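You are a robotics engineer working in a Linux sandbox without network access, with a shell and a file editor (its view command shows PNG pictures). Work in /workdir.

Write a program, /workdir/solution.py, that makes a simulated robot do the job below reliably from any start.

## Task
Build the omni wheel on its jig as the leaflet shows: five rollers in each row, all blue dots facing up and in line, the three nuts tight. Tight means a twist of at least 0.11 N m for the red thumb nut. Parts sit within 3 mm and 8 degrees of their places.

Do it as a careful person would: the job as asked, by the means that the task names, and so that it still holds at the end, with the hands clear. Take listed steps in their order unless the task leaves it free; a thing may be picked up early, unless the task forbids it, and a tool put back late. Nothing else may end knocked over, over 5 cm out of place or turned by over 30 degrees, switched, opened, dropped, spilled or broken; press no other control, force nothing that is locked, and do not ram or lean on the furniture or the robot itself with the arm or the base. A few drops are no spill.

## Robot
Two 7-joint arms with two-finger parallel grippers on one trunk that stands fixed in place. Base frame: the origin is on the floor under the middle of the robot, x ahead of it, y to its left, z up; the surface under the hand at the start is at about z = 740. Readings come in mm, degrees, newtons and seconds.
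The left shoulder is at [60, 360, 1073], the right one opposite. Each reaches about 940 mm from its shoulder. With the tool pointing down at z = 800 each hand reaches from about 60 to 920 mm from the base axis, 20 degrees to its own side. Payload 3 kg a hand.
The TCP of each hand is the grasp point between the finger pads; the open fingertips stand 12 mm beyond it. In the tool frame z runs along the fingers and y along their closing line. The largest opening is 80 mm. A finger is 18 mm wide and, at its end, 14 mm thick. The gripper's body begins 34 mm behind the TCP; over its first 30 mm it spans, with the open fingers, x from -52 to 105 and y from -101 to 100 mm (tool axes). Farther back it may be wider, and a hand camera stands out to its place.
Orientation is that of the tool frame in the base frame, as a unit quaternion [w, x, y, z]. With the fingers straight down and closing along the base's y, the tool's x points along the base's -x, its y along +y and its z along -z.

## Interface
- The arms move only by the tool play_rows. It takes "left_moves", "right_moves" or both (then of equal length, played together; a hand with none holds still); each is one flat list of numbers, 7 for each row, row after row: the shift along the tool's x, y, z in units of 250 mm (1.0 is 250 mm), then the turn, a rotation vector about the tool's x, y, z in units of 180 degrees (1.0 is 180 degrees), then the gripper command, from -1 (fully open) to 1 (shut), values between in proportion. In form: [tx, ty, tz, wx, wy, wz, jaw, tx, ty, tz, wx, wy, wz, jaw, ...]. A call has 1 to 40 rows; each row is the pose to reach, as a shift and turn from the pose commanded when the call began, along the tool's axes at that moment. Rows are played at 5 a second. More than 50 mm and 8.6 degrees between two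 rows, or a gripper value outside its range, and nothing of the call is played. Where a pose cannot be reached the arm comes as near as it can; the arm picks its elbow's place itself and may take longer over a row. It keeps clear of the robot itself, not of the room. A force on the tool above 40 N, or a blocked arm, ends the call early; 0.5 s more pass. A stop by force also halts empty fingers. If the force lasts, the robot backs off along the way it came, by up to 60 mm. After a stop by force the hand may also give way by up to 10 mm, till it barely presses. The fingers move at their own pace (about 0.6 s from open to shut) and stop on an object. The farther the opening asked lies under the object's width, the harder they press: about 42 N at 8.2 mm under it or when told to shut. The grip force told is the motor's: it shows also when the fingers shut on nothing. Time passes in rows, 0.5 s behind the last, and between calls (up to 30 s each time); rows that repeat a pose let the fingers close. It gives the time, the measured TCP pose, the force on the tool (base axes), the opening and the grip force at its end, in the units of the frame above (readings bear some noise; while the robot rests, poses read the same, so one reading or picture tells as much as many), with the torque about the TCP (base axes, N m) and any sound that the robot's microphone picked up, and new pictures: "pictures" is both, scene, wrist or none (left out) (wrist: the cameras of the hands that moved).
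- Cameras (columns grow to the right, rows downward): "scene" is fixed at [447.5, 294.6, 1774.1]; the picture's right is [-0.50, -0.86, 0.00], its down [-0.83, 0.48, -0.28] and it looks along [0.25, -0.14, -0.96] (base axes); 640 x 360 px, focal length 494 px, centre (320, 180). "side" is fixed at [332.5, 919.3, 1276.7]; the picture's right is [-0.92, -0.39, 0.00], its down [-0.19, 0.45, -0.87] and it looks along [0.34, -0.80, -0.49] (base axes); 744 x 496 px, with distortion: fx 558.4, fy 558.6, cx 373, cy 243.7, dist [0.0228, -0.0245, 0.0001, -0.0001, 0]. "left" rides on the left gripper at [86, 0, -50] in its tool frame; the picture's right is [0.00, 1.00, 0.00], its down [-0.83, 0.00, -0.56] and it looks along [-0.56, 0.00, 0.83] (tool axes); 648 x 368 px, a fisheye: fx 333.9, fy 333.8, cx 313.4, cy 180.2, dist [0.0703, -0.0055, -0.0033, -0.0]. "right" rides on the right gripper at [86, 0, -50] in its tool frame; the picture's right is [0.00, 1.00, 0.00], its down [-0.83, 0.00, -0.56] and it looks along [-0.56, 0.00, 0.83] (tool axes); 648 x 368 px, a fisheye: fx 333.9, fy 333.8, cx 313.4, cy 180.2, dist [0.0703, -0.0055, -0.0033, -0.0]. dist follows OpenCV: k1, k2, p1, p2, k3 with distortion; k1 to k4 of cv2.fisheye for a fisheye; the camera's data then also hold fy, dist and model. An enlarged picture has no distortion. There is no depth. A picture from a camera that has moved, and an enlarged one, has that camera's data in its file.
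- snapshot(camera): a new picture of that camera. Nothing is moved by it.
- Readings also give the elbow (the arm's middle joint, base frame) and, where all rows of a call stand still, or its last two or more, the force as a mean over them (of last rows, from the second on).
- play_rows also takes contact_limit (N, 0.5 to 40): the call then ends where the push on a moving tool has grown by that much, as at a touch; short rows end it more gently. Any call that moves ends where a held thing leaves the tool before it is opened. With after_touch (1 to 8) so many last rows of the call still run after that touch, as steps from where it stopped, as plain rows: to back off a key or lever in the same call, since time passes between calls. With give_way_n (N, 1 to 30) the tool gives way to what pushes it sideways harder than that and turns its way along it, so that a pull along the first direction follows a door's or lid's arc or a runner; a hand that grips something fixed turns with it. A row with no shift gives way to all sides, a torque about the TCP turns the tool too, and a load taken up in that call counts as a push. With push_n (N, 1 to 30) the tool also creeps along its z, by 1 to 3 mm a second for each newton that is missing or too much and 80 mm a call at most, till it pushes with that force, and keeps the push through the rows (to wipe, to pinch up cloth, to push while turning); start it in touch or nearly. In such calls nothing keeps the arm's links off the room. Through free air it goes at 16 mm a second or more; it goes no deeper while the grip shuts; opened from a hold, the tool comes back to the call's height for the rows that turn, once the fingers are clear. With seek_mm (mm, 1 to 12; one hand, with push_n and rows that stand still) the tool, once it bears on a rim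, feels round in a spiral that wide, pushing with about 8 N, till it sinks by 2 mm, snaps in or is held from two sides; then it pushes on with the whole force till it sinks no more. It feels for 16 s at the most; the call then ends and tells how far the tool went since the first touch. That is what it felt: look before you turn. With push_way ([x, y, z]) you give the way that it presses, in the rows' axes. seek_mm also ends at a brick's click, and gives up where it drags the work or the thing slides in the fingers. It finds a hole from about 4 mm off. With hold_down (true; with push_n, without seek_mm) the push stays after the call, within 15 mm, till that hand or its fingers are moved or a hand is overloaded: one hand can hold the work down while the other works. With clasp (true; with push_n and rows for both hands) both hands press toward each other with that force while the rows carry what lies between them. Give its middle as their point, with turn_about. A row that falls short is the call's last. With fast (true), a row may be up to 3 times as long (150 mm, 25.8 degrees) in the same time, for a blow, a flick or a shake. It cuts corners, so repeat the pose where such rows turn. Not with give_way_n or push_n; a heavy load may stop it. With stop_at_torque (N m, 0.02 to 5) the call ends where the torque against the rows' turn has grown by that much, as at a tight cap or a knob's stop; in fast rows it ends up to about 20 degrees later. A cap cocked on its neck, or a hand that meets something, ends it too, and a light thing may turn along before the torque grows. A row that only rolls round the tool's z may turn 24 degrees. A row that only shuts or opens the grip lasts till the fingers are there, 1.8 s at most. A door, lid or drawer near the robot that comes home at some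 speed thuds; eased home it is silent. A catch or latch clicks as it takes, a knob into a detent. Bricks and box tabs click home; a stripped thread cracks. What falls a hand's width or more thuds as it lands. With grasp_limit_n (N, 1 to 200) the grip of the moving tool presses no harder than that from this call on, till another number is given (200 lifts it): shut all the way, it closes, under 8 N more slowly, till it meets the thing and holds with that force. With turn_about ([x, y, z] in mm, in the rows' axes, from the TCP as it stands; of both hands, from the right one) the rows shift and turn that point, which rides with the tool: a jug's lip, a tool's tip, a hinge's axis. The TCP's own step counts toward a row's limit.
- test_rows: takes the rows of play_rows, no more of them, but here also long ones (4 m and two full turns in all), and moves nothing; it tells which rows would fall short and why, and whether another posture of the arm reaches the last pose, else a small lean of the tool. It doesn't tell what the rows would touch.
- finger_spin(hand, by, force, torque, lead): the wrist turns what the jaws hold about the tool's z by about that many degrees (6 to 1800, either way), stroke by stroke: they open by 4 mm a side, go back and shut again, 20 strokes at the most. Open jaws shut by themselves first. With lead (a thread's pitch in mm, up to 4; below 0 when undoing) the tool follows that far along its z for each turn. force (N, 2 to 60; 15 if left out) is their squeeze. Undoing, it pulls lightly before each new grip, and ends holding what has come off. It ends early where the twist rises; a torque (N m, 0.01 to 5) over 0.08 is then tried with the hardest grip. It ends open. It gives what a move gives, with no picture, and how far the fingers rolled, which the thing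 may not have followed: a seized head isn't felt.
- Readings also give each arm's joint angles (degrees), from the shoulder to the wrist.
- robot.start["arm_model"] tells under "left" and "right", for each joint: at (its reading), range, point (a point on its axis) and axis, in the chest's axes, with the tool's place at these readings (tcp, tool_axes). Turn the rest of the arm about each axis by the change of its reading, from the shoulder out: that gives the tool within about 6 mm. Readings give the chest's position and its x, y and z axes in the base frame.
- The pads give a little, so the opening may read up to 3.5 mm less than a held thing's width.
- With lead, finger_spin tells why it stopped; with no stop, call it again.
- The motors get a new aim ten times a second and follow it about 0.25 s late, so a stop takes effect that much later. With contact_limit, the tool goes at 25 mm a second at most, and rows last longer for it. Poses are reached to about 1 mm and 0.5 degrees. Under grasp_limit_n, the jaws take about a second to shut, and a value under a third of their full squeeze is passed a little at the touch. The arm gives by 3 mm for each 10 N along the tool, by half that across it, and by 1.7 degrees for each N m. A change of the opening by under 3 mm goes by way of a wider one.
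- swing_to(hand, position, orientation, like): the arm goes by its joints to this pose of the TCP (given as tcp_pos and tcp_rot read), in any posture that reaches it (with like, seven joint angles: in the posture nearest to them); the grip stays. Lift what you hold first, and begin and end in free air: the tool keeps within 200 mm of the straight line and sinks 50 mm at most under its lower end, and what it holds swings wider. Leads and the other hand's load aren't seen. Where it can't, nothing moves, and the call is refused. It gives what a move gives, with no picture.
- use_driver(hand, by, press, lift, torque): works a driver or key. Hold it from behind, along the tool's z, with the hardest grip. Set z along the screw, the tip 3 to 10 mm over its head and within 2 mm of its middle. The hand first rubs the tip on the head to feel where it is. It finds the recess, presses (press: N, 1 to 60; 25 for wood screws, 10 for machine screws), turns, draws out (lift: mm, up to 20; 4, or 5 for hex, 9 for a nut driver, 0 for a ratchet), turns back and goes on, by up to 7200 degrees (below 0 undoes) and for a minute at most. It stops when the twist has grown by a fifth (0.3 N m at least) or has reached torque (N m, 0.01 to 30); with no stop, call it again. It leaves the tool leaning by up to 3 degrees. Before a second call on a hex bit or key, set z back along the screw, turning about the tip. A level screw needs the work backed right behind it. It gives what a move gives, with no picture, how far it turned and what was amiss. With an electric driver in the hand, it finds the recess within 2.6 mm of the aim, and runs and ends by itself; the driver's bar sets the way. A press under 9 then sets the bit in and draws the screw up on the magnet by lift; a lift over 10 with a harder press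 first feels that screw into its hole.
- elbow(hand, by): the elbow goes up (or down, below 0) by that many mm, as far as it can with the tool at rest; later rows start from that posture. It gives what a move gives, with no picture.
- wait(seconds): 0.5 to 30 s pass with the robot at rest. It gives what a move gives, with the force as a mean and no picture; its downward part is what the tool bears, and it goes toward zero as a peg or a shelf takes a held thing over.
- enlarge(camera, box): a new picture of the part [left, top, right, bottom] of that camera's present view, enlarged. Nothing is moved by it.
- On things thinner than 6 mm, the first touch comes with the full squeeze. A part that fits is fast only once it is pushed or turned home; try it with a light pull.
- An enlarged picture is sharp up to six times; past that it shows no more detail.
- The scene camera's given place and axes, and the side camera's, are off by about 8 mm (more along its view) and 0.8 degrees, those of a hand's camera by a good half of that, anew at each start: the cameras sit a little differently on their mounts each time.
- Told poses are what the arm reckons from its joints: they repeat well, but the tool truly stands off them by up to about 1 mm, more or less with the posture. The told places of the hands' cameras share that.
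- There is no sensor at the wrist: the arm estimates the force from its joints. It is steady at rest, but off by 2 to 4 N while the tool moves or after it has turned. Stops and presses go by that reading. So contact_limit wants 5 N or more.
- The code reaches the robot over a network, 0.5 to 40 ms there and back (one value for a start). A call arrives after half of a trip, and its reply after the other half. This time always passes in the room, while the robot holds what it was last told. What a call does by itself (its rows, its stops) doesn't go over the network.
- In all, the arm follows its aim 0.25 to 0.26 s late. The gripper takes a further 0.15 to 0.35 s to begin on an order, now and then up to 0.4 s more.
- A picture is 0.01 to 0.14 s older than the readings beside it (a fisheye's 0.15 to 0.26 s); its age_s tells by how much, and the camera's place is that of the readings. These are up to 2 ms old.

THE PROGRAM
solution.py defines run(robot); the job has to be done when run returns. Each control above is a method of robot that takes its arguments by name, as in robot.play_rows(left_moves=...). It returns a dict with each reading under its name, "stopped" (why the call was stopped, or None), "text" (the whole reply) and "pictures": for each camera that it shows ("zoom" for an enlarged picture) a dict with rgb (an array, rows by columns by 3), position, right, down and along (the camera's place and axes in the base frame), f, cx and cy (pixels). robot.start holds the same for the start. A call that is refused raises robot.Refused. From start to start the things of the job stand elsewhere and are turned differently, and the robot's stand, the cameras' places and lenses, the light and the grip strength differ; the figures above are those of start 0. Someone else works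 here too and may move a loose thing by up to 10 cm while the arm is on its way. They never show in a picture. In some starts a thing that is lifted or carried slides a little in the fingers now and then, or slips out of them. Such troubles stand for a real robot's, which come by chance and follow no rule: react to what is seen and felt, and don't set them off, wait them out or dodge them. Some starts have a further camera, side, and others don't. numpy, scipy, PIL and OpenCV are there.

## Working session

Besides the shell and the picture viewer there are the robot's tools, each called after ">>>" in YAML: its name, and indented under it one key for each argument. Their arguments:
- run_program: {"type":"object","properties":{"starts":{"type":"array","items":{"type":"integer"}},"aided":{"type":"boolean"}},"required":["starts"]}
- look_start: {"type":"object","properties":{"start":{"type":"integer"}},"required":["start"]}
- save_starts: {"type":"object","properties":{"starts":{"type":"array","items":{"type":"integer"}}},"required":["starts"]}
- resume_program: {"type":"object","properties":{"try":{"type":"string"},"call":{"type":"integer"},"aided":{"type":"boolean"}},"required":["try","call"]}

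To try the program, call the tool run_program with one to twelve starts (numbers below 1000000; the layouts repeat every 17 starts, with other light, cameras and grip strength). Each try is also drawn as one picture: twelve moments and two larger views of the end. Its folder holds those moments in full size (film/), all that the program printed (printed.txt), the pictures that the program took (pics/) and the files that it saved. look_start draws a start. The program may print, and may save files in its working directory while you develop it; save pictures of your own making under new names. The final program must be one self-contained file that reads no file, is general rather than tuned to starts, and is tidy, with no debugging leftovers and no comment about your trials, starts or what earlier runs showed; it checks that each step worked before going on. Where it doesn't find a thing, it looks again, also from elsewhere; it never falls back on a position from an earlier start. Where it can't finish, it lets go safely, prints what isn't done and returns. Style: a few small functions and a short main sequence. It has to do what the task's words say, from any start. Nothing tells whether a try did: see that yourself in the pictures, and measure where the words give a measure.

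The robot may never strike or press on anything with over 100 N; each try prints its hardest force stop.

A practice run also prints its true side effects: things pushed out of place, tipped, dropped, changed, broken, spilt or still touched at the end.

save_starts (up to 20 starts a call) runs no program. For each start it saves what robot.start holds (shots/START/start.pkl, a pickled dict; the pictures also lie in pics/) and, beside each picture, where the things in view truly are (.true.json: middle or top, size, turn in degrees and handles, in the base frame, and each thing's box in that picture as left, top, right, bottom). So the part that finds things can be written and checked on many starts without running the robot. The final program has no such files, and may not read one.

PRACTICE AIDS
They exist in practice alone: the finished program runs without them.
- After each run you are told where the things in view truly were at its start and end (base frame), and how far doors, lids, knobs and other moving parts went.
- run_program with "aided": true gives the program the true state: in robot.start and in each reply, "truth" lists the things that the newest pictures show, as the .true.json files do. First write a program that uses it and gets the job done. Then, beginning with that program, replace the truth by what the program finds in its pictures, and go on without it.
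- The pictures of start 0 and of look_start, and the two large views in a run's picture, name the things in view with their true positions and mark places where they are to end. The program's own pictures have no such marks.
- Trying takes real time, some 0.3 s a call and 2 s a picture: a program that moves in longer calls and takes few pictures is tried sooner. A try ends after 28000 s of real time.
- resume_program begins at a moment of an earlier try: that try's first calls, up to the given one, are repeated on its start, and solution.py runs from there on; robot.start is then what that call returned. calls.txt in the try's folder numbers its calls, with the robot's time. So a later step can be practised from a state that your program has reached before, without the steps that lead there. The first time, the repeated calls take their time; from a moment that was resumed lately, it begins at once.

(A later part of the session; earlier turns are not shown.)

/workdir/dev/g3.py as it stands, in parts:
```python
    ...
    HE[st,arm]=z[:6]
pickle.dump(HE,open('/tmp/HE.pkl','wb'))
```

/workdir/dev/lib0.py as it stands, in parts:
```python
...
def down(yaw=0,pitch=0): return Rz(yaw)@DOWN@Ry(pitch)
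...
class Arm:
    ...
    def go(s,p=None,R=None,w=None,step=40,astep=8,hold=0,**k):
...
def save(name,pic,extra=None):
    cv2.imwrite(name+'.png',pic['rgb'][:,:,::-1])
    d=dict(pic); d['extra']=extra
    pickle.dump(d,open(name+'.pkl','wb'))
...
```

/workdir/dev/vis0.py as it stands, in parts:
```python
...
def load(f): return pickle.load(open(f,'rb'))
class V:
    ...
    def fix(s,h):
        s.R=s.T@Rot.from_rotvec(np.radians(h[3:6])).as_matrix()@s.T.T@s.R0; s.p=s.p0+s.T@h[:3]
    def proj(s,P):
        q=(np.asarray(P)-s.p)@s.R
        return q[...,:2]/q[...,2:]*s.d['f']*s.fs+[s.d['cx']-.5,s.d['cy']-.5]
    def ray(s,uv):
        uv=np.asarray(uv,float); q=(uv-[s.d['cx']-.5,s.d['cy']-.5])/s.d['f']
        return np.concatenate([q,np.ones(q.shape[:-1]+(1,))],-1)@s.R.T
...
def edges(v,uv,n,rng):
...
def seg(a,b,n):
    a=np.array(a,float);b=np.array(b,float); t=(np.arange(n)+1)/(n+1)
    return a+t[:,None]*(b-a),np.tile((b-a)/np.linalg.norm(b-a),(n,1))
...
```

View /tmp/a.png

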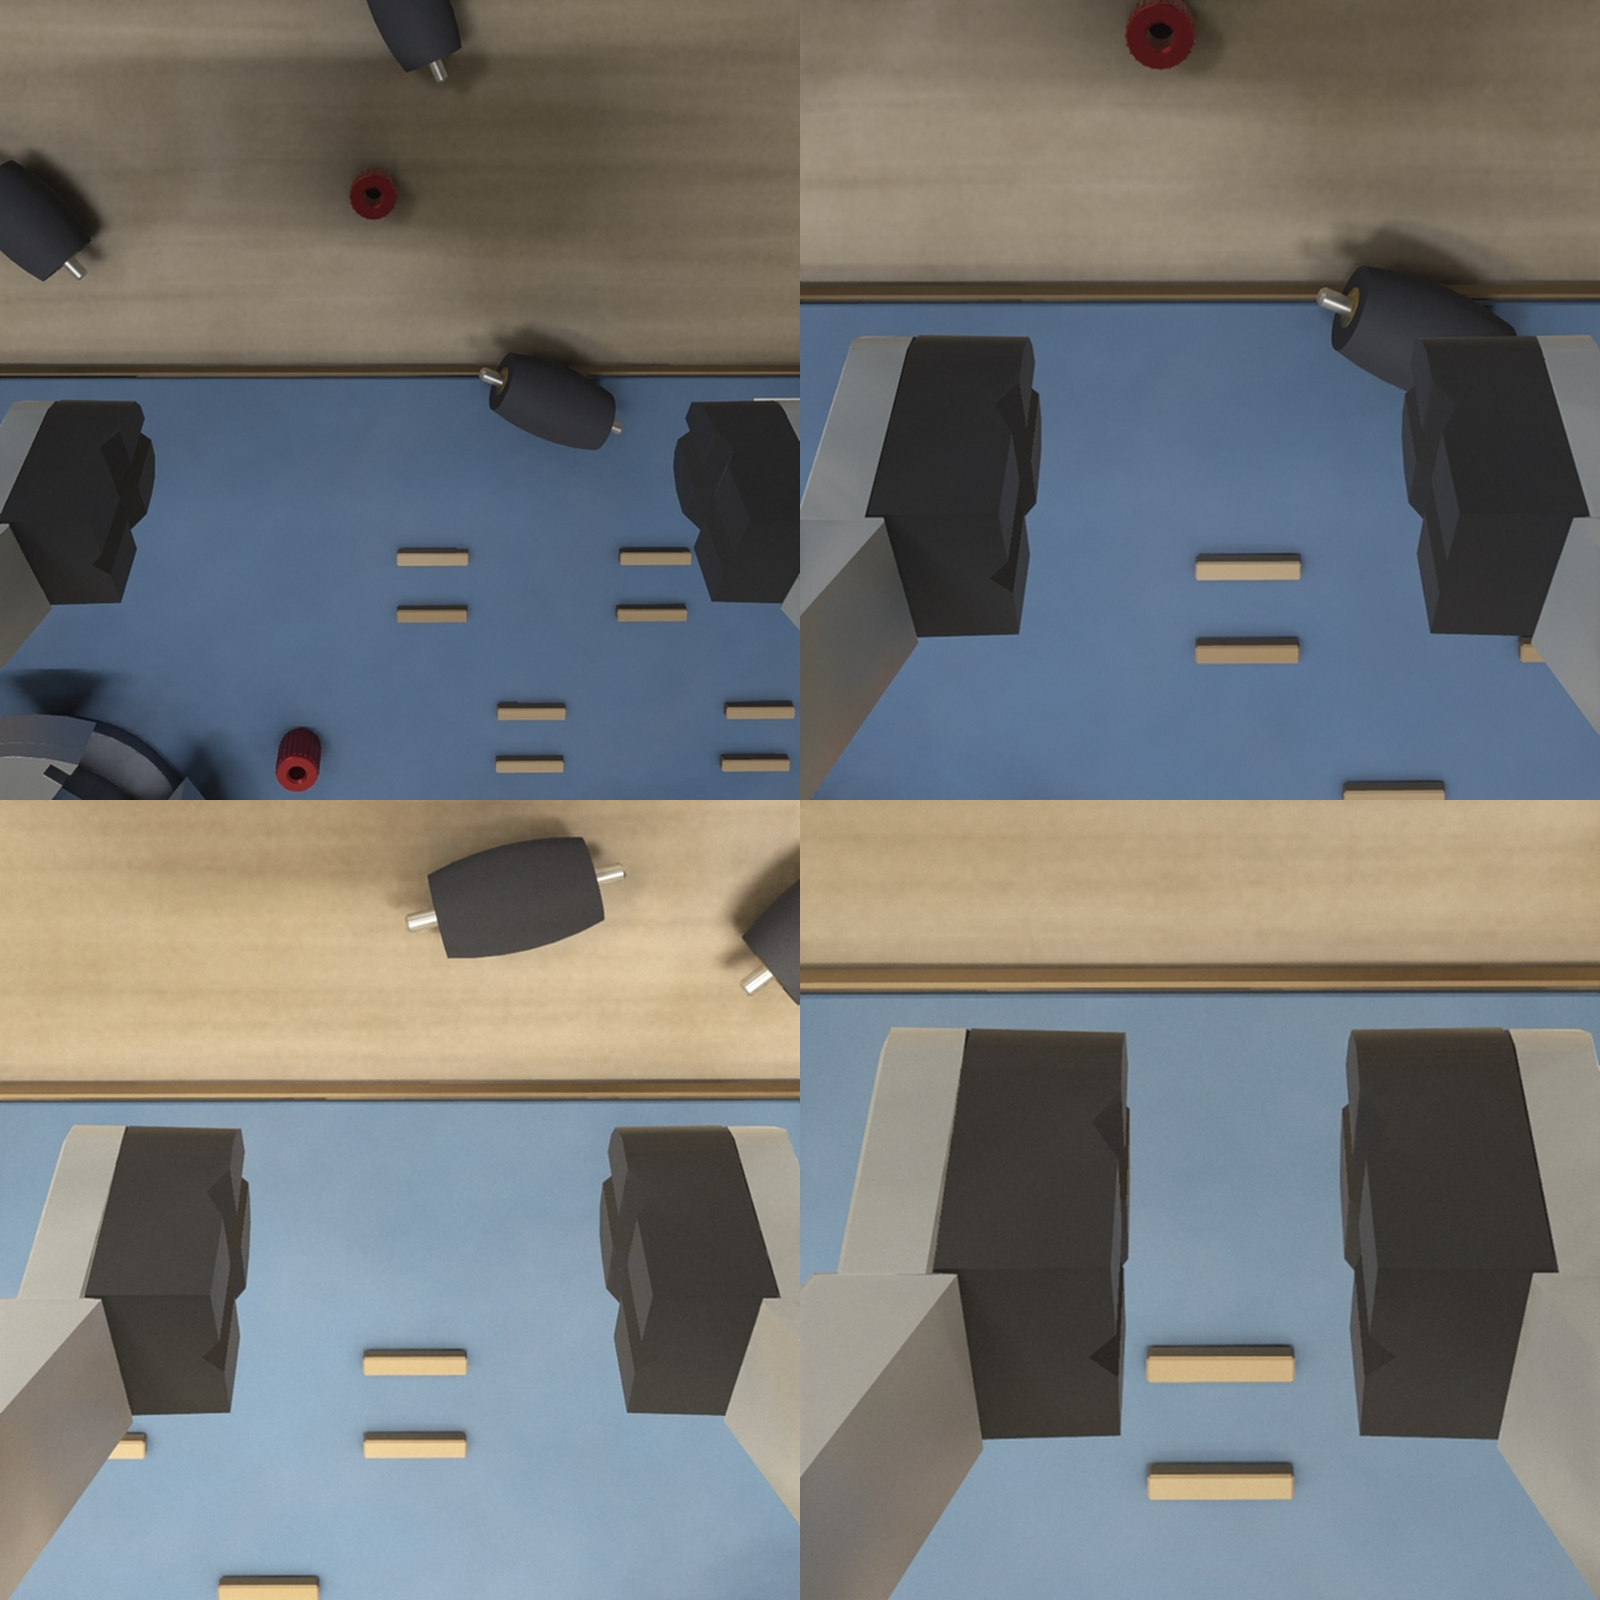

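```bash
cd /workdir; cat > dev/g4.py <<'E'
import sys; sys.path.insert(0,'dev')
from g1 import *
np.set_printoptions(suppress=True,linewidth=200)
HE=pickle.load(open('/tmp/HE.pkl','rb'))
# picked corners (800px montage coords) in start1 left fing33 & fing70
def tool_ray(v,uv):
    r=v.T.T@v.ray(np.array(uv)*648/800-.5); return v.T.T@(v.p-v.tp), r/np.linalg.norm(r)
v=V(load('runs/005_start1/left_fing33.pkl')); v.fix(HE[1,'left'])
for nm,a,b in (('farback inner',(219,633),(631,633)),('farback outer',(118,636),(732,635)),('nearback outer',(67,516),(789,516)),('tip inner',(230,338),(617,339)),('tip outer',(114,338),(738,337))):
    A=[];B=[]
    for uv,s in ((a,-1),(b,1)):
        o,r=tool_ray(v,uv); o=o*[1,s,1]; r=r*[1,s,1]; M=np.eye(3)-np.outer(r,r); A.append(M);B.append(M@o)
    print(nm,np.linalg.lstsq(np.vstack(A),np.concatenate(B))[0]-[0,16.5,0])
def fm(g,w):
    L=[]
    for s in (1,-1):
        y=lambda d:s*(w/2+d)
        L+=[seg([-8.75,y(0),g[0]],[-8.75,y(8),g[0]],8),seg([8.3,y(.5),g[1]],[8.3,y(8),g[1]],8),seg([-8.75,y(g[2]),g[0]],[-2,y(g[2]),g[0]],8),seg([8.75,y(g[3]),g[0]],[8.75,y(g[3]),g[1]],8)]
    return np.vstack([p for p,t in L]),np.vstack([t for p,t in L])
for (st,arm),h in HE.items():
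  for w in (70,33,14):
    v=V(load(f'runs/005_start{st}/{arm}_fing{w}.pkl')); v.fix(h); g=np.array([-5.8,10.3,0,8.7]); ww=v.d['extra']['w']
    W=lambda P:P@v.T.T+v.tp
    for rng in (12,6,3):
        P,T=fm(g,ww); uv=v.proj(W(P)); t=v.proj(W(P+.1*T))-uv; t/=np.linalg.norm(t,axis=1)[:,None]; nn=np.c_[-t[:,1],t[:,0]]
        e,ok=edges(v,uv,nn,rng)
        f=lambda g:((v.proj(W(fm(g,ww)[0]))-e)*nn).sum(1)[ok]
        g=least_squares(f,g,loss='cauchy',f_scale=rng/5).x
    print(st,arm,ww,g.round(2),np.median(abs(f(g))).round(2),(v.T.T@(v.p0-v.tp)).round(2),(v.T.T@v.R0)[:,2].round(4))
E
python3 dev/g4.py
```

```text
farback inner [ 25.2557699   -5.82340163 -21.48984589]
farback outer [ 25.77409468  -0.74986791 -21.85566402]
nearback outer [ 35.35897993   0.52746    -20.99724574]
tip inner [ 34.34492987  -5.74621614 -10.20521305]
tip outer [ 38.97429443  -0.67569442 -13.69578422]
1 left 69.9 [-5.65  9.91 -0.96  8.64] 0.19 [ 86.19   1.2  -50.11] [-0.5605  0.0002  0.8282]
1 left 33.0 [-5.66 10.    0.23  8.58] 0.28 [ 86.19   1.2  -50.11] [-0.5605  0.0002  0.8282]
1 left 14.0 [-5.64  9.97  0.52  8.59] 0.66 [ 86.19   1.2  -50.11] [-0.5605  0.0002  0.8282]
1 right 69.9 [-4.96 10.73  0.09  9.69] 0.32 [ 86.37   0.2  -50.03] [-0.5603  0.0003  0.8283]
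1 right 33.0 [-4.9  10.82 -0.03  9.55] 0.57 [ 86.33   0.2  -49.93] [-0.5603  0.0003  0.8283]
1 right 14.0 [-5.87 10.9  -0.17  9.61] 0.63 [ 86.33   0.2  -49.93] [-0.5603  0.0003  0.8283]
5 left 70.1 [-4.93 12.32  0.09  9.51] 0.17 [ 87.46  -0.68 -49.52] [-0.5616  0.0009  0.8274]
5 left 32.9 [   -5.43 14133.52     0.42    10.47] 0.63 [ 87.46  -0.68 -49.52] [-0.5617  0.0009  0.8274]
5 left 13.9 [-5.04 10.07  0.3   9.13] 0.21 [ 87.46  -0.68 -49.52] [-0.5617  0.0009  0.8274]
5 right 70.1 [-5.15 10.24  0.35  9.84] 0.42 [ 86.39  -0.66 -49.77] [-0.5627  0.0001  0.8267]
5 right 32.9 [-5.25 10.36 -0.36  9.16] 0.38 [ 86.3   -0.66 -49.82] [-0.5627  0.0001  0.8267]
5 right 13.9 [-5.24 10.4   0.38  9.12] 0.68 [ 86.3   -0.66 -49.82] [-0.5627  0.0001  0.8267]
```

```bash
cd /workdir; cat > dev/e4.py <<'E'
def run(robot):
    R=Arm(robot,'right'); L=Arm(robot,'left')
    R.go([330,-480,1020],down(-20)); L.go([330,480,1020],down(20))
    for A,sg in ((L,1),(R,-1)):
        for i,(x,y) in enumerate(((500,360),(690,360),(670,110),(500,110))):
            A.go([x,sg*y,1000],down(0,18),hold=1)
            p=robot.snapshot(camera=A.n)['pictures'][A.n]
            save(f'sv_{A.n}{i}',p,dict(pos=A.pos,rot=A.rot,w=A.width))
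        A.go([330,480*sg,1020],down(20*sg))
E
cat dev/lib0.py dev/e4.py > solution.py
```

```text
(no output)
```

>>> run_program:
  starts: [0,3,5,6,7,9,11,13,14,1]
  aided: true

```text
start 0: the program ran to its end; ended at 27 s after 20 calls; force stops 0; side effects: none; picture: runs/006_start0/film.png
truly, at the start (base frame, mm): orange middle plate middle [747.0, 320.0, 774.0], turned -90.0 degrees; silver side plate middle [748.0, -60.0, 767.0], turned -90.0 degrees; black roller middle [462.0, -35.0, 751.0], turned 173.0 degrees; black roller middle [699.0, 462.0, 759.0], turned 32.0 degrees; black roller middle [628.0, 529.0, 751.0], turned -22.0 degrees; black roller middle [559.0, 150.0, 759.0], turned -120.0 degrees; black roller middle [613.0, 458.0, 759.0], turned -23.0 degrees; black roller middle [471.0, -138.0, 751.0], turned -138.0 degrees; black roller middle [460.0, 66.0, 751.0], turned 129.0 degrees; black roller middle [633.0, -172.0, 759.0], turned -156.0 degrees; black roller middle [785.0, 110.0, 759.0], turned 143.0 degrees; black roller middle [591.0, 21.0, 759.0], turned 6.0 degrees; red thumb nut middle [493.0, 344.0, 747.0], turned -92.0 degrees; red thumb nut middle [700.0, 38.0, 753.0], turned 10.0 degrees; red thumb nut middle [703.0, 230.0, 753.0], turned 94.0 degrees; silver wheel hub middle [674.0, 130.0, 791.0], turned -90.0 degrees
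truly, at the end (base frame, mm): orange middle plate middle [747.0, 320.0, 774.0], turned -90.0 degrees; silver side plate middle [748.0, -60.0, 767.0], turned -90.0 degrees; black roller middle [462.0, -35.0, 751.0], turned 173.0 degrees; black roller middle [699.0, 462.0, 759.0], turned 32.0 degrees; black roller middle [628.0, 529.0, 751.0], turned -22.0 degrees; black roller middle [559.0, 150.0, 759.0], turned -120.0 degrees; black roller middle [613.0, 458.0, 759.0], turned -23.0 degrees; black roller middle [471.0, -138.0, 751.0], turned -138.0 degrees; black roller middle [460.0, 66.0, 751.0], turned 129.0 degrees; black roller middle [633.0, -172.0, 759.0], turned -156.0 degrees; black roller middle [785.0, 110.0, 759.0], turned 143.0 degrees; black roller middle [591.0, 21.0, 759.0], turned 6.0 degrees; red thumb nut middle [493.0, 344.0, 747.0], turned -92.0 degrees; red thumb nut middle [700.0, 38.0, 753.0], turned 10.0 degrees; red thumb nut middle [703.0, 230.0, 753.0], turned 94.0 degrees

start 3: the program ran to its end; ended at 28 s after 20 calls; force stops 0; side effects: none; picture: runs/006_start3/film.png
truly, at the start (base frame, mm): orange middle plate middle [797.0, 220.0, 774.0], turned -90.0 degrees; silver side plate middle [798.0, -160.0, 767.0], turned -90.0 degrees; black roller middle [587.0, -109.0, 759.0], turned -102.0 degrees; black roller middle [559.0, 168.0, 759.0], turned -85.0 degrees; black roller middle [659.0, 346.0, 759.0], turned -9.0 degrees; black roller middle [512.0, 107.0, 751.0], turned 162.0 degrees; black roller middle [763.0, 344.0, 759.0], turned 162.0 degrees; black roller middle [521.0, 36.0, 751.0], turned -89.0 degrees; black roller middle [477.0, -81.0, 751.0], turned 66.0 degrees; black roller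 middle [728.0, -70.0, 759.0], turned 171.0 degrees; black roller middle [844.0, 20.0, 759.0], turned -149.0 degrees; black roller middle [601.0, -182.0, 759.0], turned 101.0 degrees; red thumb nut middle [804.0, -57.0, 753.0], turned -137.0 degrees; red thumb nut middle [652.0, 62.0, 753.0], turned 16.0 degrees; red thumb nut middle [591.0, -335.0, 745.0], turned 17.0 degrees; silver wheel hub middle [724.0, 30.0, 791.0], turned -90.0 degrees
truly, at the end (base frame, mm): orange middle plate middle [797.0, 220.0, 774.0], turned -90.0 degrees; silver side plate middle [798.0, -160.0, 767.0], turned -90.0 degrees; black roller middle [587.0, -109.0, 759.0], turned -102.0 degrees; black roller middle [559.0, 168.0, 759.0], turned -85.0 degrees; black roller middle [659.0, 346.0, 759.0], turned -9.0 degrees; black roller middle [512.0, 107.0, 751.0], turned 162.0 degrees; black roller middle [763.0, 344.0, 759.0], turned 162.0 degrees; black roller middle [521.0, 36.0, 751.0], turned -89.0 degrees; black roller middle [477.0, -81.0, 751.0], turned 66.0 degrees; black roller middle [728.0, -70.0, 759.0], turned 171.0 degrees; black roller middle [844.0, 20.0, 759.0], turned -149.0 degrees; black roller middle [601.0, -182.0, 759.0], turned 101.0 degrees; red thumb nut middle [804.0, -57.0, 753.0], turned -137.0 degrees; red thumb nut middle [652.0, 62.0, 753.0], turned 16.0 degrees; red thumb nut middle [591.0, -335.0, 745.0], turned 17.0 degrees

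start 5: the program ran to its end; ended at 27 s after 20 calls; force stops 0; side effects: none; picture: runs/006_start5/film.png
truly, at the start (base frame, mm): orange middle plate middle [747.0, 170.0, 774.0], turned -90.0 degrees; silver side plate middle [748.0, -210.0, 767.0], turned -90.0 degrees; black roller middle [640.0, 242.0, 759.0], turned -112.0 degrees; black roller middle [511.0, 126.0, 759.0], turned -32.0 degrees; black roller middle [582.0, 222.0, 759.0], turned 101.0 degrees; black roller middle [642.0, 393.0, 751.0], turned -69.0 degrees; black roller middle [473.0, 155.0, 751.0], turned 143.0 degrees; black roller middle [624.0, 87.0, 759.0], turned -24.0 degrees; black roller middle [464.0, -60.0, 751.0], turned 129.0 degrees; black roller middle [458.0, -128.0, 751.0], turned 104.0 degrees; black roller middle [786.0, -21.0, 759.0], turned -119.0 degrees; black roller middle [572.0, -371.0, 755.0], turned 97.0 degrees; red thumb nut middle [715.0, 338.0, 745.0], turned 180.0 degrees; red thumb nut middle [431.0, 236.0, 745.0], turned 160.0 degrees; red thumb nut middle [523.0, -263.0, 753.0], turned -32.0 degrees; silver wheel hub middle [674.0, -20.0, 791.0], turned -90.0 degrees
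truly, at the end (base frame, mm): orange middle plate middle [747.0, 170.0, 774.0], turned -90.0 degrees; silver side plate middle [748.0, -210.0, 767.0], turned -90.0 degrees; black roller middle [640.0, 242.0, 759.0], turned -112.0 degrees; black roller middle [511.0, 126.0, 759.0], turned -32.0 degrees; black roller middle [582.0, 222.0, 759.0], turned 101.0 degrees; black roller middle [642.0, 393.0, 751.0], turned -69.0 degrees; black roller middle [473.0, 155.0, 751.0], turned 143.0 degrees; black roller middle [624.0, 87.0, 759.0], turned -24.0 degrees; black roller middle [464.0, -60.0, 751.0], turned 129.0 degrees; black roller middle [458.0, -128.0, 751.0], turned 104.0 degrees; black roller middle [786.0, -21.0, 759.0], turned -119.0 degrees; black roller middle [572.0, -371.0, 755.0], turned 97.0 degrees; red thumb nut middle [715.0, 338.0, 745.0], turned 180.0 degrees; red thumb nut middle [431.0, 236.0, 745.0], turned 160.0 degrees; red thumb nut middle [523.0, -263.0, 753.0], turned -32.0 degrees

start 6: the program ran to its end; ended at 27 s after 20 calls; force stops 0; side effects: none; picture: runs/006_start6/film.png
truly, at the start (base frame, mm): orange middle plate middle [747.0, 270.0, 774.0], turned -90.0 degrees; silver side plate middle [748.0, -110.0, 767.0], turned -90.0 degrees; black roller middle [566.0, 56.0, 759.0], turned 2.0 degrees; black roller middle [522.0, -18.0, 759.0], turned -133.0 degrees; black roller middle [451.0, 270.0, 751.0], turned 40.0 degrees; black roller middle [801.0, 73.0, 759.0], turned 27.0 degrees; black roller middle [527.0, 385.0, 759.0], turned 169.0 degrees; black roller middle [488.0, 188.0, 753.0], turned -11.0 degrees; black roller middle [683.0, 180.0, 759.0], turned 12.0 degrees; black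 roller middle [648.0, -19.0, 759.0], turned -144.0 degrees; black roller middle [428.0, -146.0, 751.0], turned 115.0 degrees; black roller middle [513.0, 110.0, 759.0], turned -148.0 degrees; red thumb nut middle [594.0, 6.0, 753.0], turned 177.0 degrees; red thumb nut middle [532.0, -84.0, 753.0], turned 93.0 degrees; red thumb nut middle [580.0, 102.0, 753.0], turned 108.0 degrees; silver wheel hub middle [674.0, 80.0, 791.0], turned -90.0 degrees
truly, at the end (base frame, mm): orange middle plate middle [747.0, 270.0, 774.0], turned -90.0 degrees; silver side plate middle [748.0, -110.0, 767.0], turned -90.0 degrees; black roller middle [566.0, 56.0, 759.0], turned 2.0 degrees; black roller middle [522.0, -18.0, 759.0], turned -133.0 degrees; black roller middle [451.0, 270.0, 751.0], turned 40.0 degrees; black roller middle [801.0, 73.0, 759.0], turned 27.0 degrees; black roller middle [527.0, 385.0, 759.0], turned 169.0 degrees; black roller middle [488.0, 188.0, 753.0], turned -11.0 degrees; black roller middle [683.0, 180.0, 759.0], turned 12.0 degrees; black roller middle [648.0, -19.0, 759.0], turned -144.0 degrees; black roller middle [428.0, -146.0, 751.0], turned 115.0 degrees; black roller middle [513.0, 110.0, 759.0], turned -148.0 degrees; red thumb nut middle [594.0, 6.0, 753.0], turned 177.0 degrees; red thumb nut middle [532.0, -84.0, 753.0], turned 93.0 degrees; red thumb nut middle [580.0, 102.0, 753.0], turned 108.0 degrees

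start 7: the program ran to its end; ended at 26 s after 20 calls; force stops 0; side effects: none; picture: runs/006_start7/film.png
truly, at the start (base frame, mm): orange middle plate middle [747.0, 220.0, 774.0], turned -90.0 degrees; silver side plate middle [748.0, -160.0, 767.0], turned -90.0 degrees; black roller middle [401.0, 142.0, 751.0], turned 142.0 degrees; black roller middle [587.0, 269.0, 759.0], turned -109.0 degrees; black roller middle [467.0, 94.0, 751.0], turned -100.0 degrees; black roller middle [797.0, 97.0, 759.0], turned 119.0 degrees; black roller middle [578.0, 353.0, 759.0], turned -82.0 degrees; black roller middle [516.0, -195.0, 759.0], turned -4.0 degrees; black roller middle [650.0, -65.0, 759.0], turned 12.0 degrees; black roller middle [538.0, -77.0, 759.0], turned -105.0 degrees; black roller middle [617.0, -317.0, 756.0], turned -101.0 degrees; black roller middle [788.0, -59.0, 759.0], turned -79.0 degrees; red thumb nut middle [631.0, 135.0, 753.0], turned -18.0 degrees; red thumb nut middle [726.0, -204.0, 753.0], turned -180.0 degrees; red thumb nut middle [695.0, 172.0, 753.0], turned -94.0 degrees; silver wheel hub middle [674.0, 30.0, 791.0], turned -90.0 degrees
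truly, at the end (base frame, mm): orange middle plate middle [747.0, 220.0, 774.0], turned -90.0 degrees; silver side plate middle [748.0, -160.0, 767.0], turned -90.0 degrees; black roller middle [401.0, 142.0, 751.0], turned 142.0 degrees; black roller middle [587.0, 269.0, 759.0], turned -109.0 degrees; black roller middle [467.0, 94.0, 751.0], turned -100.0 degrees; black roller middle [797.0, 97.0, 759.0], turned 119.0 degrees; black roller middle [578.0, 353.0, 759.0], turned -82.0 degrees; black roller middle [516.0, -195.0, 759.0], turned -4.0 degrees; black roller middle [650.0, -65.0, 759.0], turned 12.0 degrees; black roller middle [538.0, -77.0, 759.0], turned -105.0 degrees; black roller middle [617.0, -317.0, 756.0], turned -101.0 degrees; black roller middle [788.0, -59.0, 759.0], turned -79.0 degrees; red thumb nut middle [631.0, 135.0, 753.0], turned -18.0 degrees; red thumb nut middle [726.0, -204.0, 753.0], turned -180.0 degrees; red thumb nut middle [695.0, 172.0, 753.0], turned -94.0 degrees

start 9: the program ran to its end; ended at 27 s after 20 calls; force stops 0; side effects: none; picture: runs/006_start9/film.png
truly, at the start (base frame, mm): orange middle plate middle [747.0, 20.0, 774.0], turned -90.0 degrees; silver side plate middle [748.0, -360.0, 767.0], turned -90.0 degrees; black roller middle [537.0, -105.0, 759.0], turned 57.0 degrees; black roller middle [638.0, 44.0, 759.0], turned -12.0 degrees; black roller middle [453.0, -93.0, 751.0], turned -143.0 degrees; black roller middle [528.0, -1.0, 759.0], turned 33.0 degrees; black roller middle [464.0, 142.0, 751.0], turned -70.0 degrees; black roller middle [459.0, -307.0, 751.0], turned -102.0 degrees; black roller middle [543.0, -388.0, 759.0], turned 178.0 degrees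; black roller middle [464.0, -256.0, 751.0], turned -60.0 degrees; black roller middle [584.0, -485.0, 759.0], turned 24.0 degrees; black roller middle [784.0, -217.0, 759.0], turned -17.0 degrees; red thumb nut middle [785.0, -110.0, 753.0], turned -150.0 degrees; red thumb nut middle [511.0, 111.0, 753.0], turned -73.0 degrees; red thumb nut middle [618.0, -296.0, 753.0], turned 39.0 degrees; silver wheel hub middle [674.0, -170.0, 791.0], turned -90.0 degrees
truly, at the end (base frame, mm): orange middle plate middle [747.0, 20.0, 774.0], turned -90.0 degrees; silver side plate middle [748.0, -360.0, 767.0], turned -90.0 degrees; black roller middle [537.0, -105.0, 759.0], turned 57.0 degrees; black roller middle [638.0, 44.0, 759.0], turned -12.0 degrees; black roller middle [453.0, -93.0, 751.0], turned -143.0 degrees; black roller middle [528.0, -1.0, 759.0], turned 33.0 degrees; black roller middle [464.0, 142.0, 751.0], turned -70.0 degrees; black roller middle [459.0, -307.0, 751.0], turned -102.0 degrees; black roller middle [543.0, -388.0, 759.0], turned 178.0 degrees; black roller middle [464.0, -256.0, 751.0], turned -60.0 degrees; black roller middle [584.0, -485.0, 759.0], turned 24.0 degrees; black roller middle [784.0, -217.0, 759.0], turned -17.0 degrees; red thumb nut middle [785.0, -110.0, 753.0], turned -150.0 degrees; red thumb nut middle [511.0, 111.0, 753.0], turned -73.0 degrees; red thumb nut middle [618.0, -296.0, 753.0], turned 39.0 degrees

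start 11: the program ran to its end; ended at 26 s after 20 calls; force stops 0; side effects: none; picture: runs/006_start11/film.png
truly, at the start (base frame, mm): orange middle plate middle [747.0, 220.0, 774.0], turned -90.0 degrees; silver side plate middle [748.0, -160.0, 767.0], turned -90.0 degrees; black roller middle [614.0, 139.0, 759.0], turned -70.0 degrees; black roller middle [506.0, 369.0, 759.0], turned -36.0 degrees; black roller middle [522.0, 71.0, 759.0], turned -60.0 degrees; black roller middle [701.0, 336.0, 759.0], turned 80.0 degrees; black roller middle [474.0, 187.0, 751.0], turned 10.0 degrees; black roller middle [814.0, -32.0, 759.0], turned -24.0 degrees; black roller middle [516.0, -225.0, 759.0], turned 58.0 degrees; black roller middle [626.0, -257.0, 759.0], turned 77.0 degrees; black roller middle [615.0, -104.0, 759.0], turned -34.0 degrees; black roller middle [464.0, -90.0, 751.0], turned 69.0 degrees; red thumb nut middle [700.0, 85.0, 753.0], turned 38.0 degrees; red thumb nut middle [472.0, 232.0, 745.0], turned 111.0 degrees; red thumb nut middle [793.0, 87.0, 753.0], turned 120.0 degrees; silver wheel hub middle [674.0, 30.0, 791.0], turned -90.0 degrees
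truly, at the end (base frame, mm): orange middle plate middle [747.0, 220.0, 774.0], turned -90.0 degrees; silver side plate middle [748.0, -160.0, 767.0], turned -90.0 degrees; black roller middle [614.0, 139.0, 759.0], turned -70.0 degrees; black roller middle [506.0, 369.0, 759.0], turned -36.0 degrees; black roller middle [522.0, 71.0, 759.0], turned -60.0 degrees; black roller middle [701.0, 336.0, 759.0], turned 80.0 degrees; black roller middle [474.0, 187.0, 751.0], turned 10.0 degrees; black roller middle [814.0, -32.0, 759.0], turned -24.0 degrees; black roller middle [516.0, -225.0, 759.0], turned 58.0 degrees; black roller middle [626.0, -257.0, 759.0], turned 77.0 degrees; black roller middle [615.0, -104.0, 759.0], turned -34.0 degrees; black roller middle [464.0, -90.0, 751.0], turned 69.0 degrees; red thumb nut middle [700.0, 85.0, 753.0], turned 38.0 degrees; red thumb nut middle [472.0, 232.0, 745.0], turned 111.0 degrees; red thumb nut middle [793.0, 87.0, 753.0], turned 120.0 degrees

start 13: the program ran to its end; ended at 27 s after 20 calls; force stops 0; side effects: none; picture: runs/006_start13/film.png
truly, at the start (base frame, mm): orange middle plate middle [747.0, 120.0, 774.0], turned -90.0 degrees; silver side plate middle [748.0, -260.0, 767.0], turned -90.0 degrees; black roller middle [511.0, -135.0, 759.0], turned 47.0 degrees; black roller middle [573.0, -33.0, 759.0], turned 53.0 degrees; black roller middle [554.0, 38.0, 759.0], turned -97.0 degrees; black roller middle [817.0, -9.0, 759.0], turned 15.0 degrees; black roller middle [529.0, 145.0, 759.0], turned 132.0 degrees; black roller middle [658.0, -392.0, 759.0], turned 136.0 degrees; black roller middle [428.0, 61.0, 751.0], turned -83.0 degrees; black roller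 middle [594.0, -232.0, 759.0], turned -120.0 degrees; black roller middle [552.0, -437.0, 751.0], turned -13.0 degrees; black roller middle [789.0, -156.0, 759.0], turned 116.0 degrees; red thumb nut middle [822.0, 148.0, 753.0], turned -126.0 degrees; red thumb nut middle [495.0, -365.0, 745.0], turned -178.0 degrees; red thumb nut middle [469.0, -267.0, 745.0], turned 159.0 degrees; silver wheel hub middle [674.0, -70.0, 791.0], turned -90.0 degrees
truly, at the end (base frame, mm): orange middle plate middle [747.0, 120.0, 774.0], turned -90.0 degrees; silver side plate middle [748.0, -260.0, 767.0], turned -90.0 degrees; black roller middle [511.0, -135.0, 759.0], turned 47.0 degrees; black roller middle [573.0, -33.0, 759.0], turned 53.0 degrees; black roller middle [554.0, 38.0, 759.0], turned -97.0 degrees; black roller middle [817.0, -9.0, 759.0], turned 15.0 degrees; black roller middle [529.0, 145.0, 759.0], turned 132.0 degrees; black roller middle [658.0, -392.0, 759.0], turned 136.0 degrees; black roller middle [428.0, 61.0, 751.0], turned -83.0 degrees; black roller middle [594.0, -232.0, 759.0], turned -120.0 degrees; black roller middle [552.0, -437.0, 751.0], turned -13.0 degrees; black roller middle [789.0, -156.0, 759.0], turned 116.0 degrees; red thumb nut middle [822.0, 148.0, 753.0], turned -126.0 degrees; red thumb nut middle [495.0, -365.0, 745.0], turned -178.0 degrees; red thumb nut middle [469.0, -267.0, 745.0], turned 159.0 degrees

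start 14: the program ran to its end; ended at 29 s after 20 calls; force stops 0; side effects: none; picture: runs/006_start14/film.png
truly, at the start (base frame, mm): orange middle plate middle [747.0, 270.0, 774.0], turned -90.0 degrees; silver side plate middle [748.0, -110.0, 767.0], turned -90.0 degrees; black roller middle [474.0, -103.0, 751.0], turned -131.0 degrees; black roller middle [508.0, 290.0, 759.0], turned 63.0 degrees; black roller middle [493.0, 348.0, 755.0], turned 12.0 degrees; black roller middle [694.0, 384.0, 759.0], turned -154.0 degrees; black roller middle [763.0, 172.0, 759.0], turned 84.0 degrees; black roller middle [544.0, 19.0, 759.0], turned 164.0 degrees; black roller middle [835.0, 79.0, 759.0], turned 109.0 degrees; black roller middle [726.0, -243.0, 759.0], turned 92.0 degrees; black roller middle [630.0, -233.0, 759.0], turned 162.0 degrees; black roller middle [621.0, -130.0, 759.0], turned 61.0 degrees; red thumb nut middle [786.0, -23.0, 753.0], turned -124.0 degrees; red thumb nut middle [540.0, -198.0, 753.0], turned -52.0 degrees; red thumb nut middle [617.0, -24.0, 753.0], turned -13.0 degrees; silver wheel hub middle [674.0, 80.0, 791.0], turned -90.0 degrees
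truly, at the end (base frame, mm): orange middle plate middle [747.0, 270.0, 774.0], turned -90.0 degrees; silver side plate middle [748.0, -110.0, 767.0], turned -90.0 degrees; black roller middle [474.0, -103.0, 751.0], turned -131.0 degrees; black roller middle [508.0, 290.0, 759.0], turned 63.0 degrees; black roller middle [493.0, 348.0, 755.0], turned 12.0 degrees; black roller middle [694.0, 384.0, 759.0], turned -154.0 degrees; black roller middle [763.0, 172.0, 759.0], turned 84.0 degrees; black roller middle [544.0, 19.0, 759.0], turned 164.0 degrees; black roller middle [835.0, 79.0, 759.0], turned 109.0 degrees; black roller middle [726.0, -243.0, 759.0], turned 92.0 degrees; black roller middle [630.0, -233.0, 759.0], turned 162.0 degrees; black roller middle [621.0, -130.0, 759.0], turned 61.0 degrees; red thumb nut middle [786.0, -23.0, 753.0], turned -124.0 degrees; red thumb nut middle [540.0, -198.0, 753.0], turned -52.0 degrees; red thumb nut middle [617.0, -24.0, 753.0], turned -13.0 degrees

start 1: the program ran to its end; ended at 27 s after 20 calls; force stops 0; side effects: none; picture: runs/006_start1/film.png
truly, at the start (base frame, mm): orange middle plate middle [747.0, 220.0, 774.0], turned -90.0 degrees; silver side plate middle [748.0, -160.0, 767.0], turned -90.0 degrees; black roller middle [387.0, 152.0, 751.0], turned 24.0 degrees; black roller middle [841.0, 204.0, 759.0], turned -108.0 degrees; black roller middle [747.0, 334.0, 759.0], turned -94.0 degrees; black roller middle [452.0, 34.0, 751.0], turned 41.0 degrees; black roller middle [697.0, 339.0, 759.0], turned -123.0 degrees; black roller middle [508.0, 196.0, 759.0], turned 67.0 degrees; black roller middle [510.0, -165.0, 759.0], turned 160.0 degrees; black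 roller middle [542.0, -246.0, 759.0], turned -66.0 degrees; black roller middle [792.0, 71.0, 759.0], turned 9.0 degrees; black roller middle [409.0, -174.0, 751.0], turned -92.0 degrees; red thumb nut middle [445.0, 141.0, 745.0], turned 91.0 degrees; red thumb nut middle [644.0, 114.0, 753.0], turned 155.0 degrees; red thumb nut middle [828.0, -2.0, 753.0], turned -91.0 degrees; silver wheel hub middle [674.0, 30.0, 791.0], turned -90.0 degrees
truly, at the end (base frame, mm): orange middle plate middle [747.0, 220.0, 774.0], turned -90.0 degrees; silver side plate middle [748.0, -160.0, 767.0], turned -90.0 degrees; black roller middle [387.0, 152.0, 751.0], turned 24.0 degrees; black roller middle [841.0, 204.0, 759.0], turned -108.0 degrees; black roller middle [747.0, 334.0, 759.0], turned -94.0 degrees; black roller middle [452.0, 34.0, 751.0], turned 41.0 degrees; black roller middle [697.0, 339.0, 759.0], turned -123.0 degrees; black roller middle [508.0, 196.0, 759.0], turned 67.0 degrees; black roller middle [510.0, -165.0, 759.0], turned 160.0 degrees; black roller middle [542.0, -246.0, 759.0], turned -66.0 degrees; black roller middle [792.0, 71.0, 759.0], turned 9.0 degrees; black roller middle [409.0, -174.0, 751.0], turned -92.0 degrees; red thumb nut middle [445.0, 141.0, 745.0], turned 91.0 degrees; red thumb nut middle [644.0, 114.0, 753.0], turned 155.0 degrees; red thumb nut middle [828.0, -2.0, 753.0], turned -91.0 degrees
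```

```bash
cd /workdir/runs; python3 -c "
from PIL import Image
W=Image.new('RGB',(648*2,368*4))
for j,a in enumerate(('right','left')):
  for i in range(4): W.paste(Image.open(f'006_start11/sv_{a}{i}.png'),(648*j,368*i))
W.save('/tmp/a.png')"
```

```text
(no output)
```

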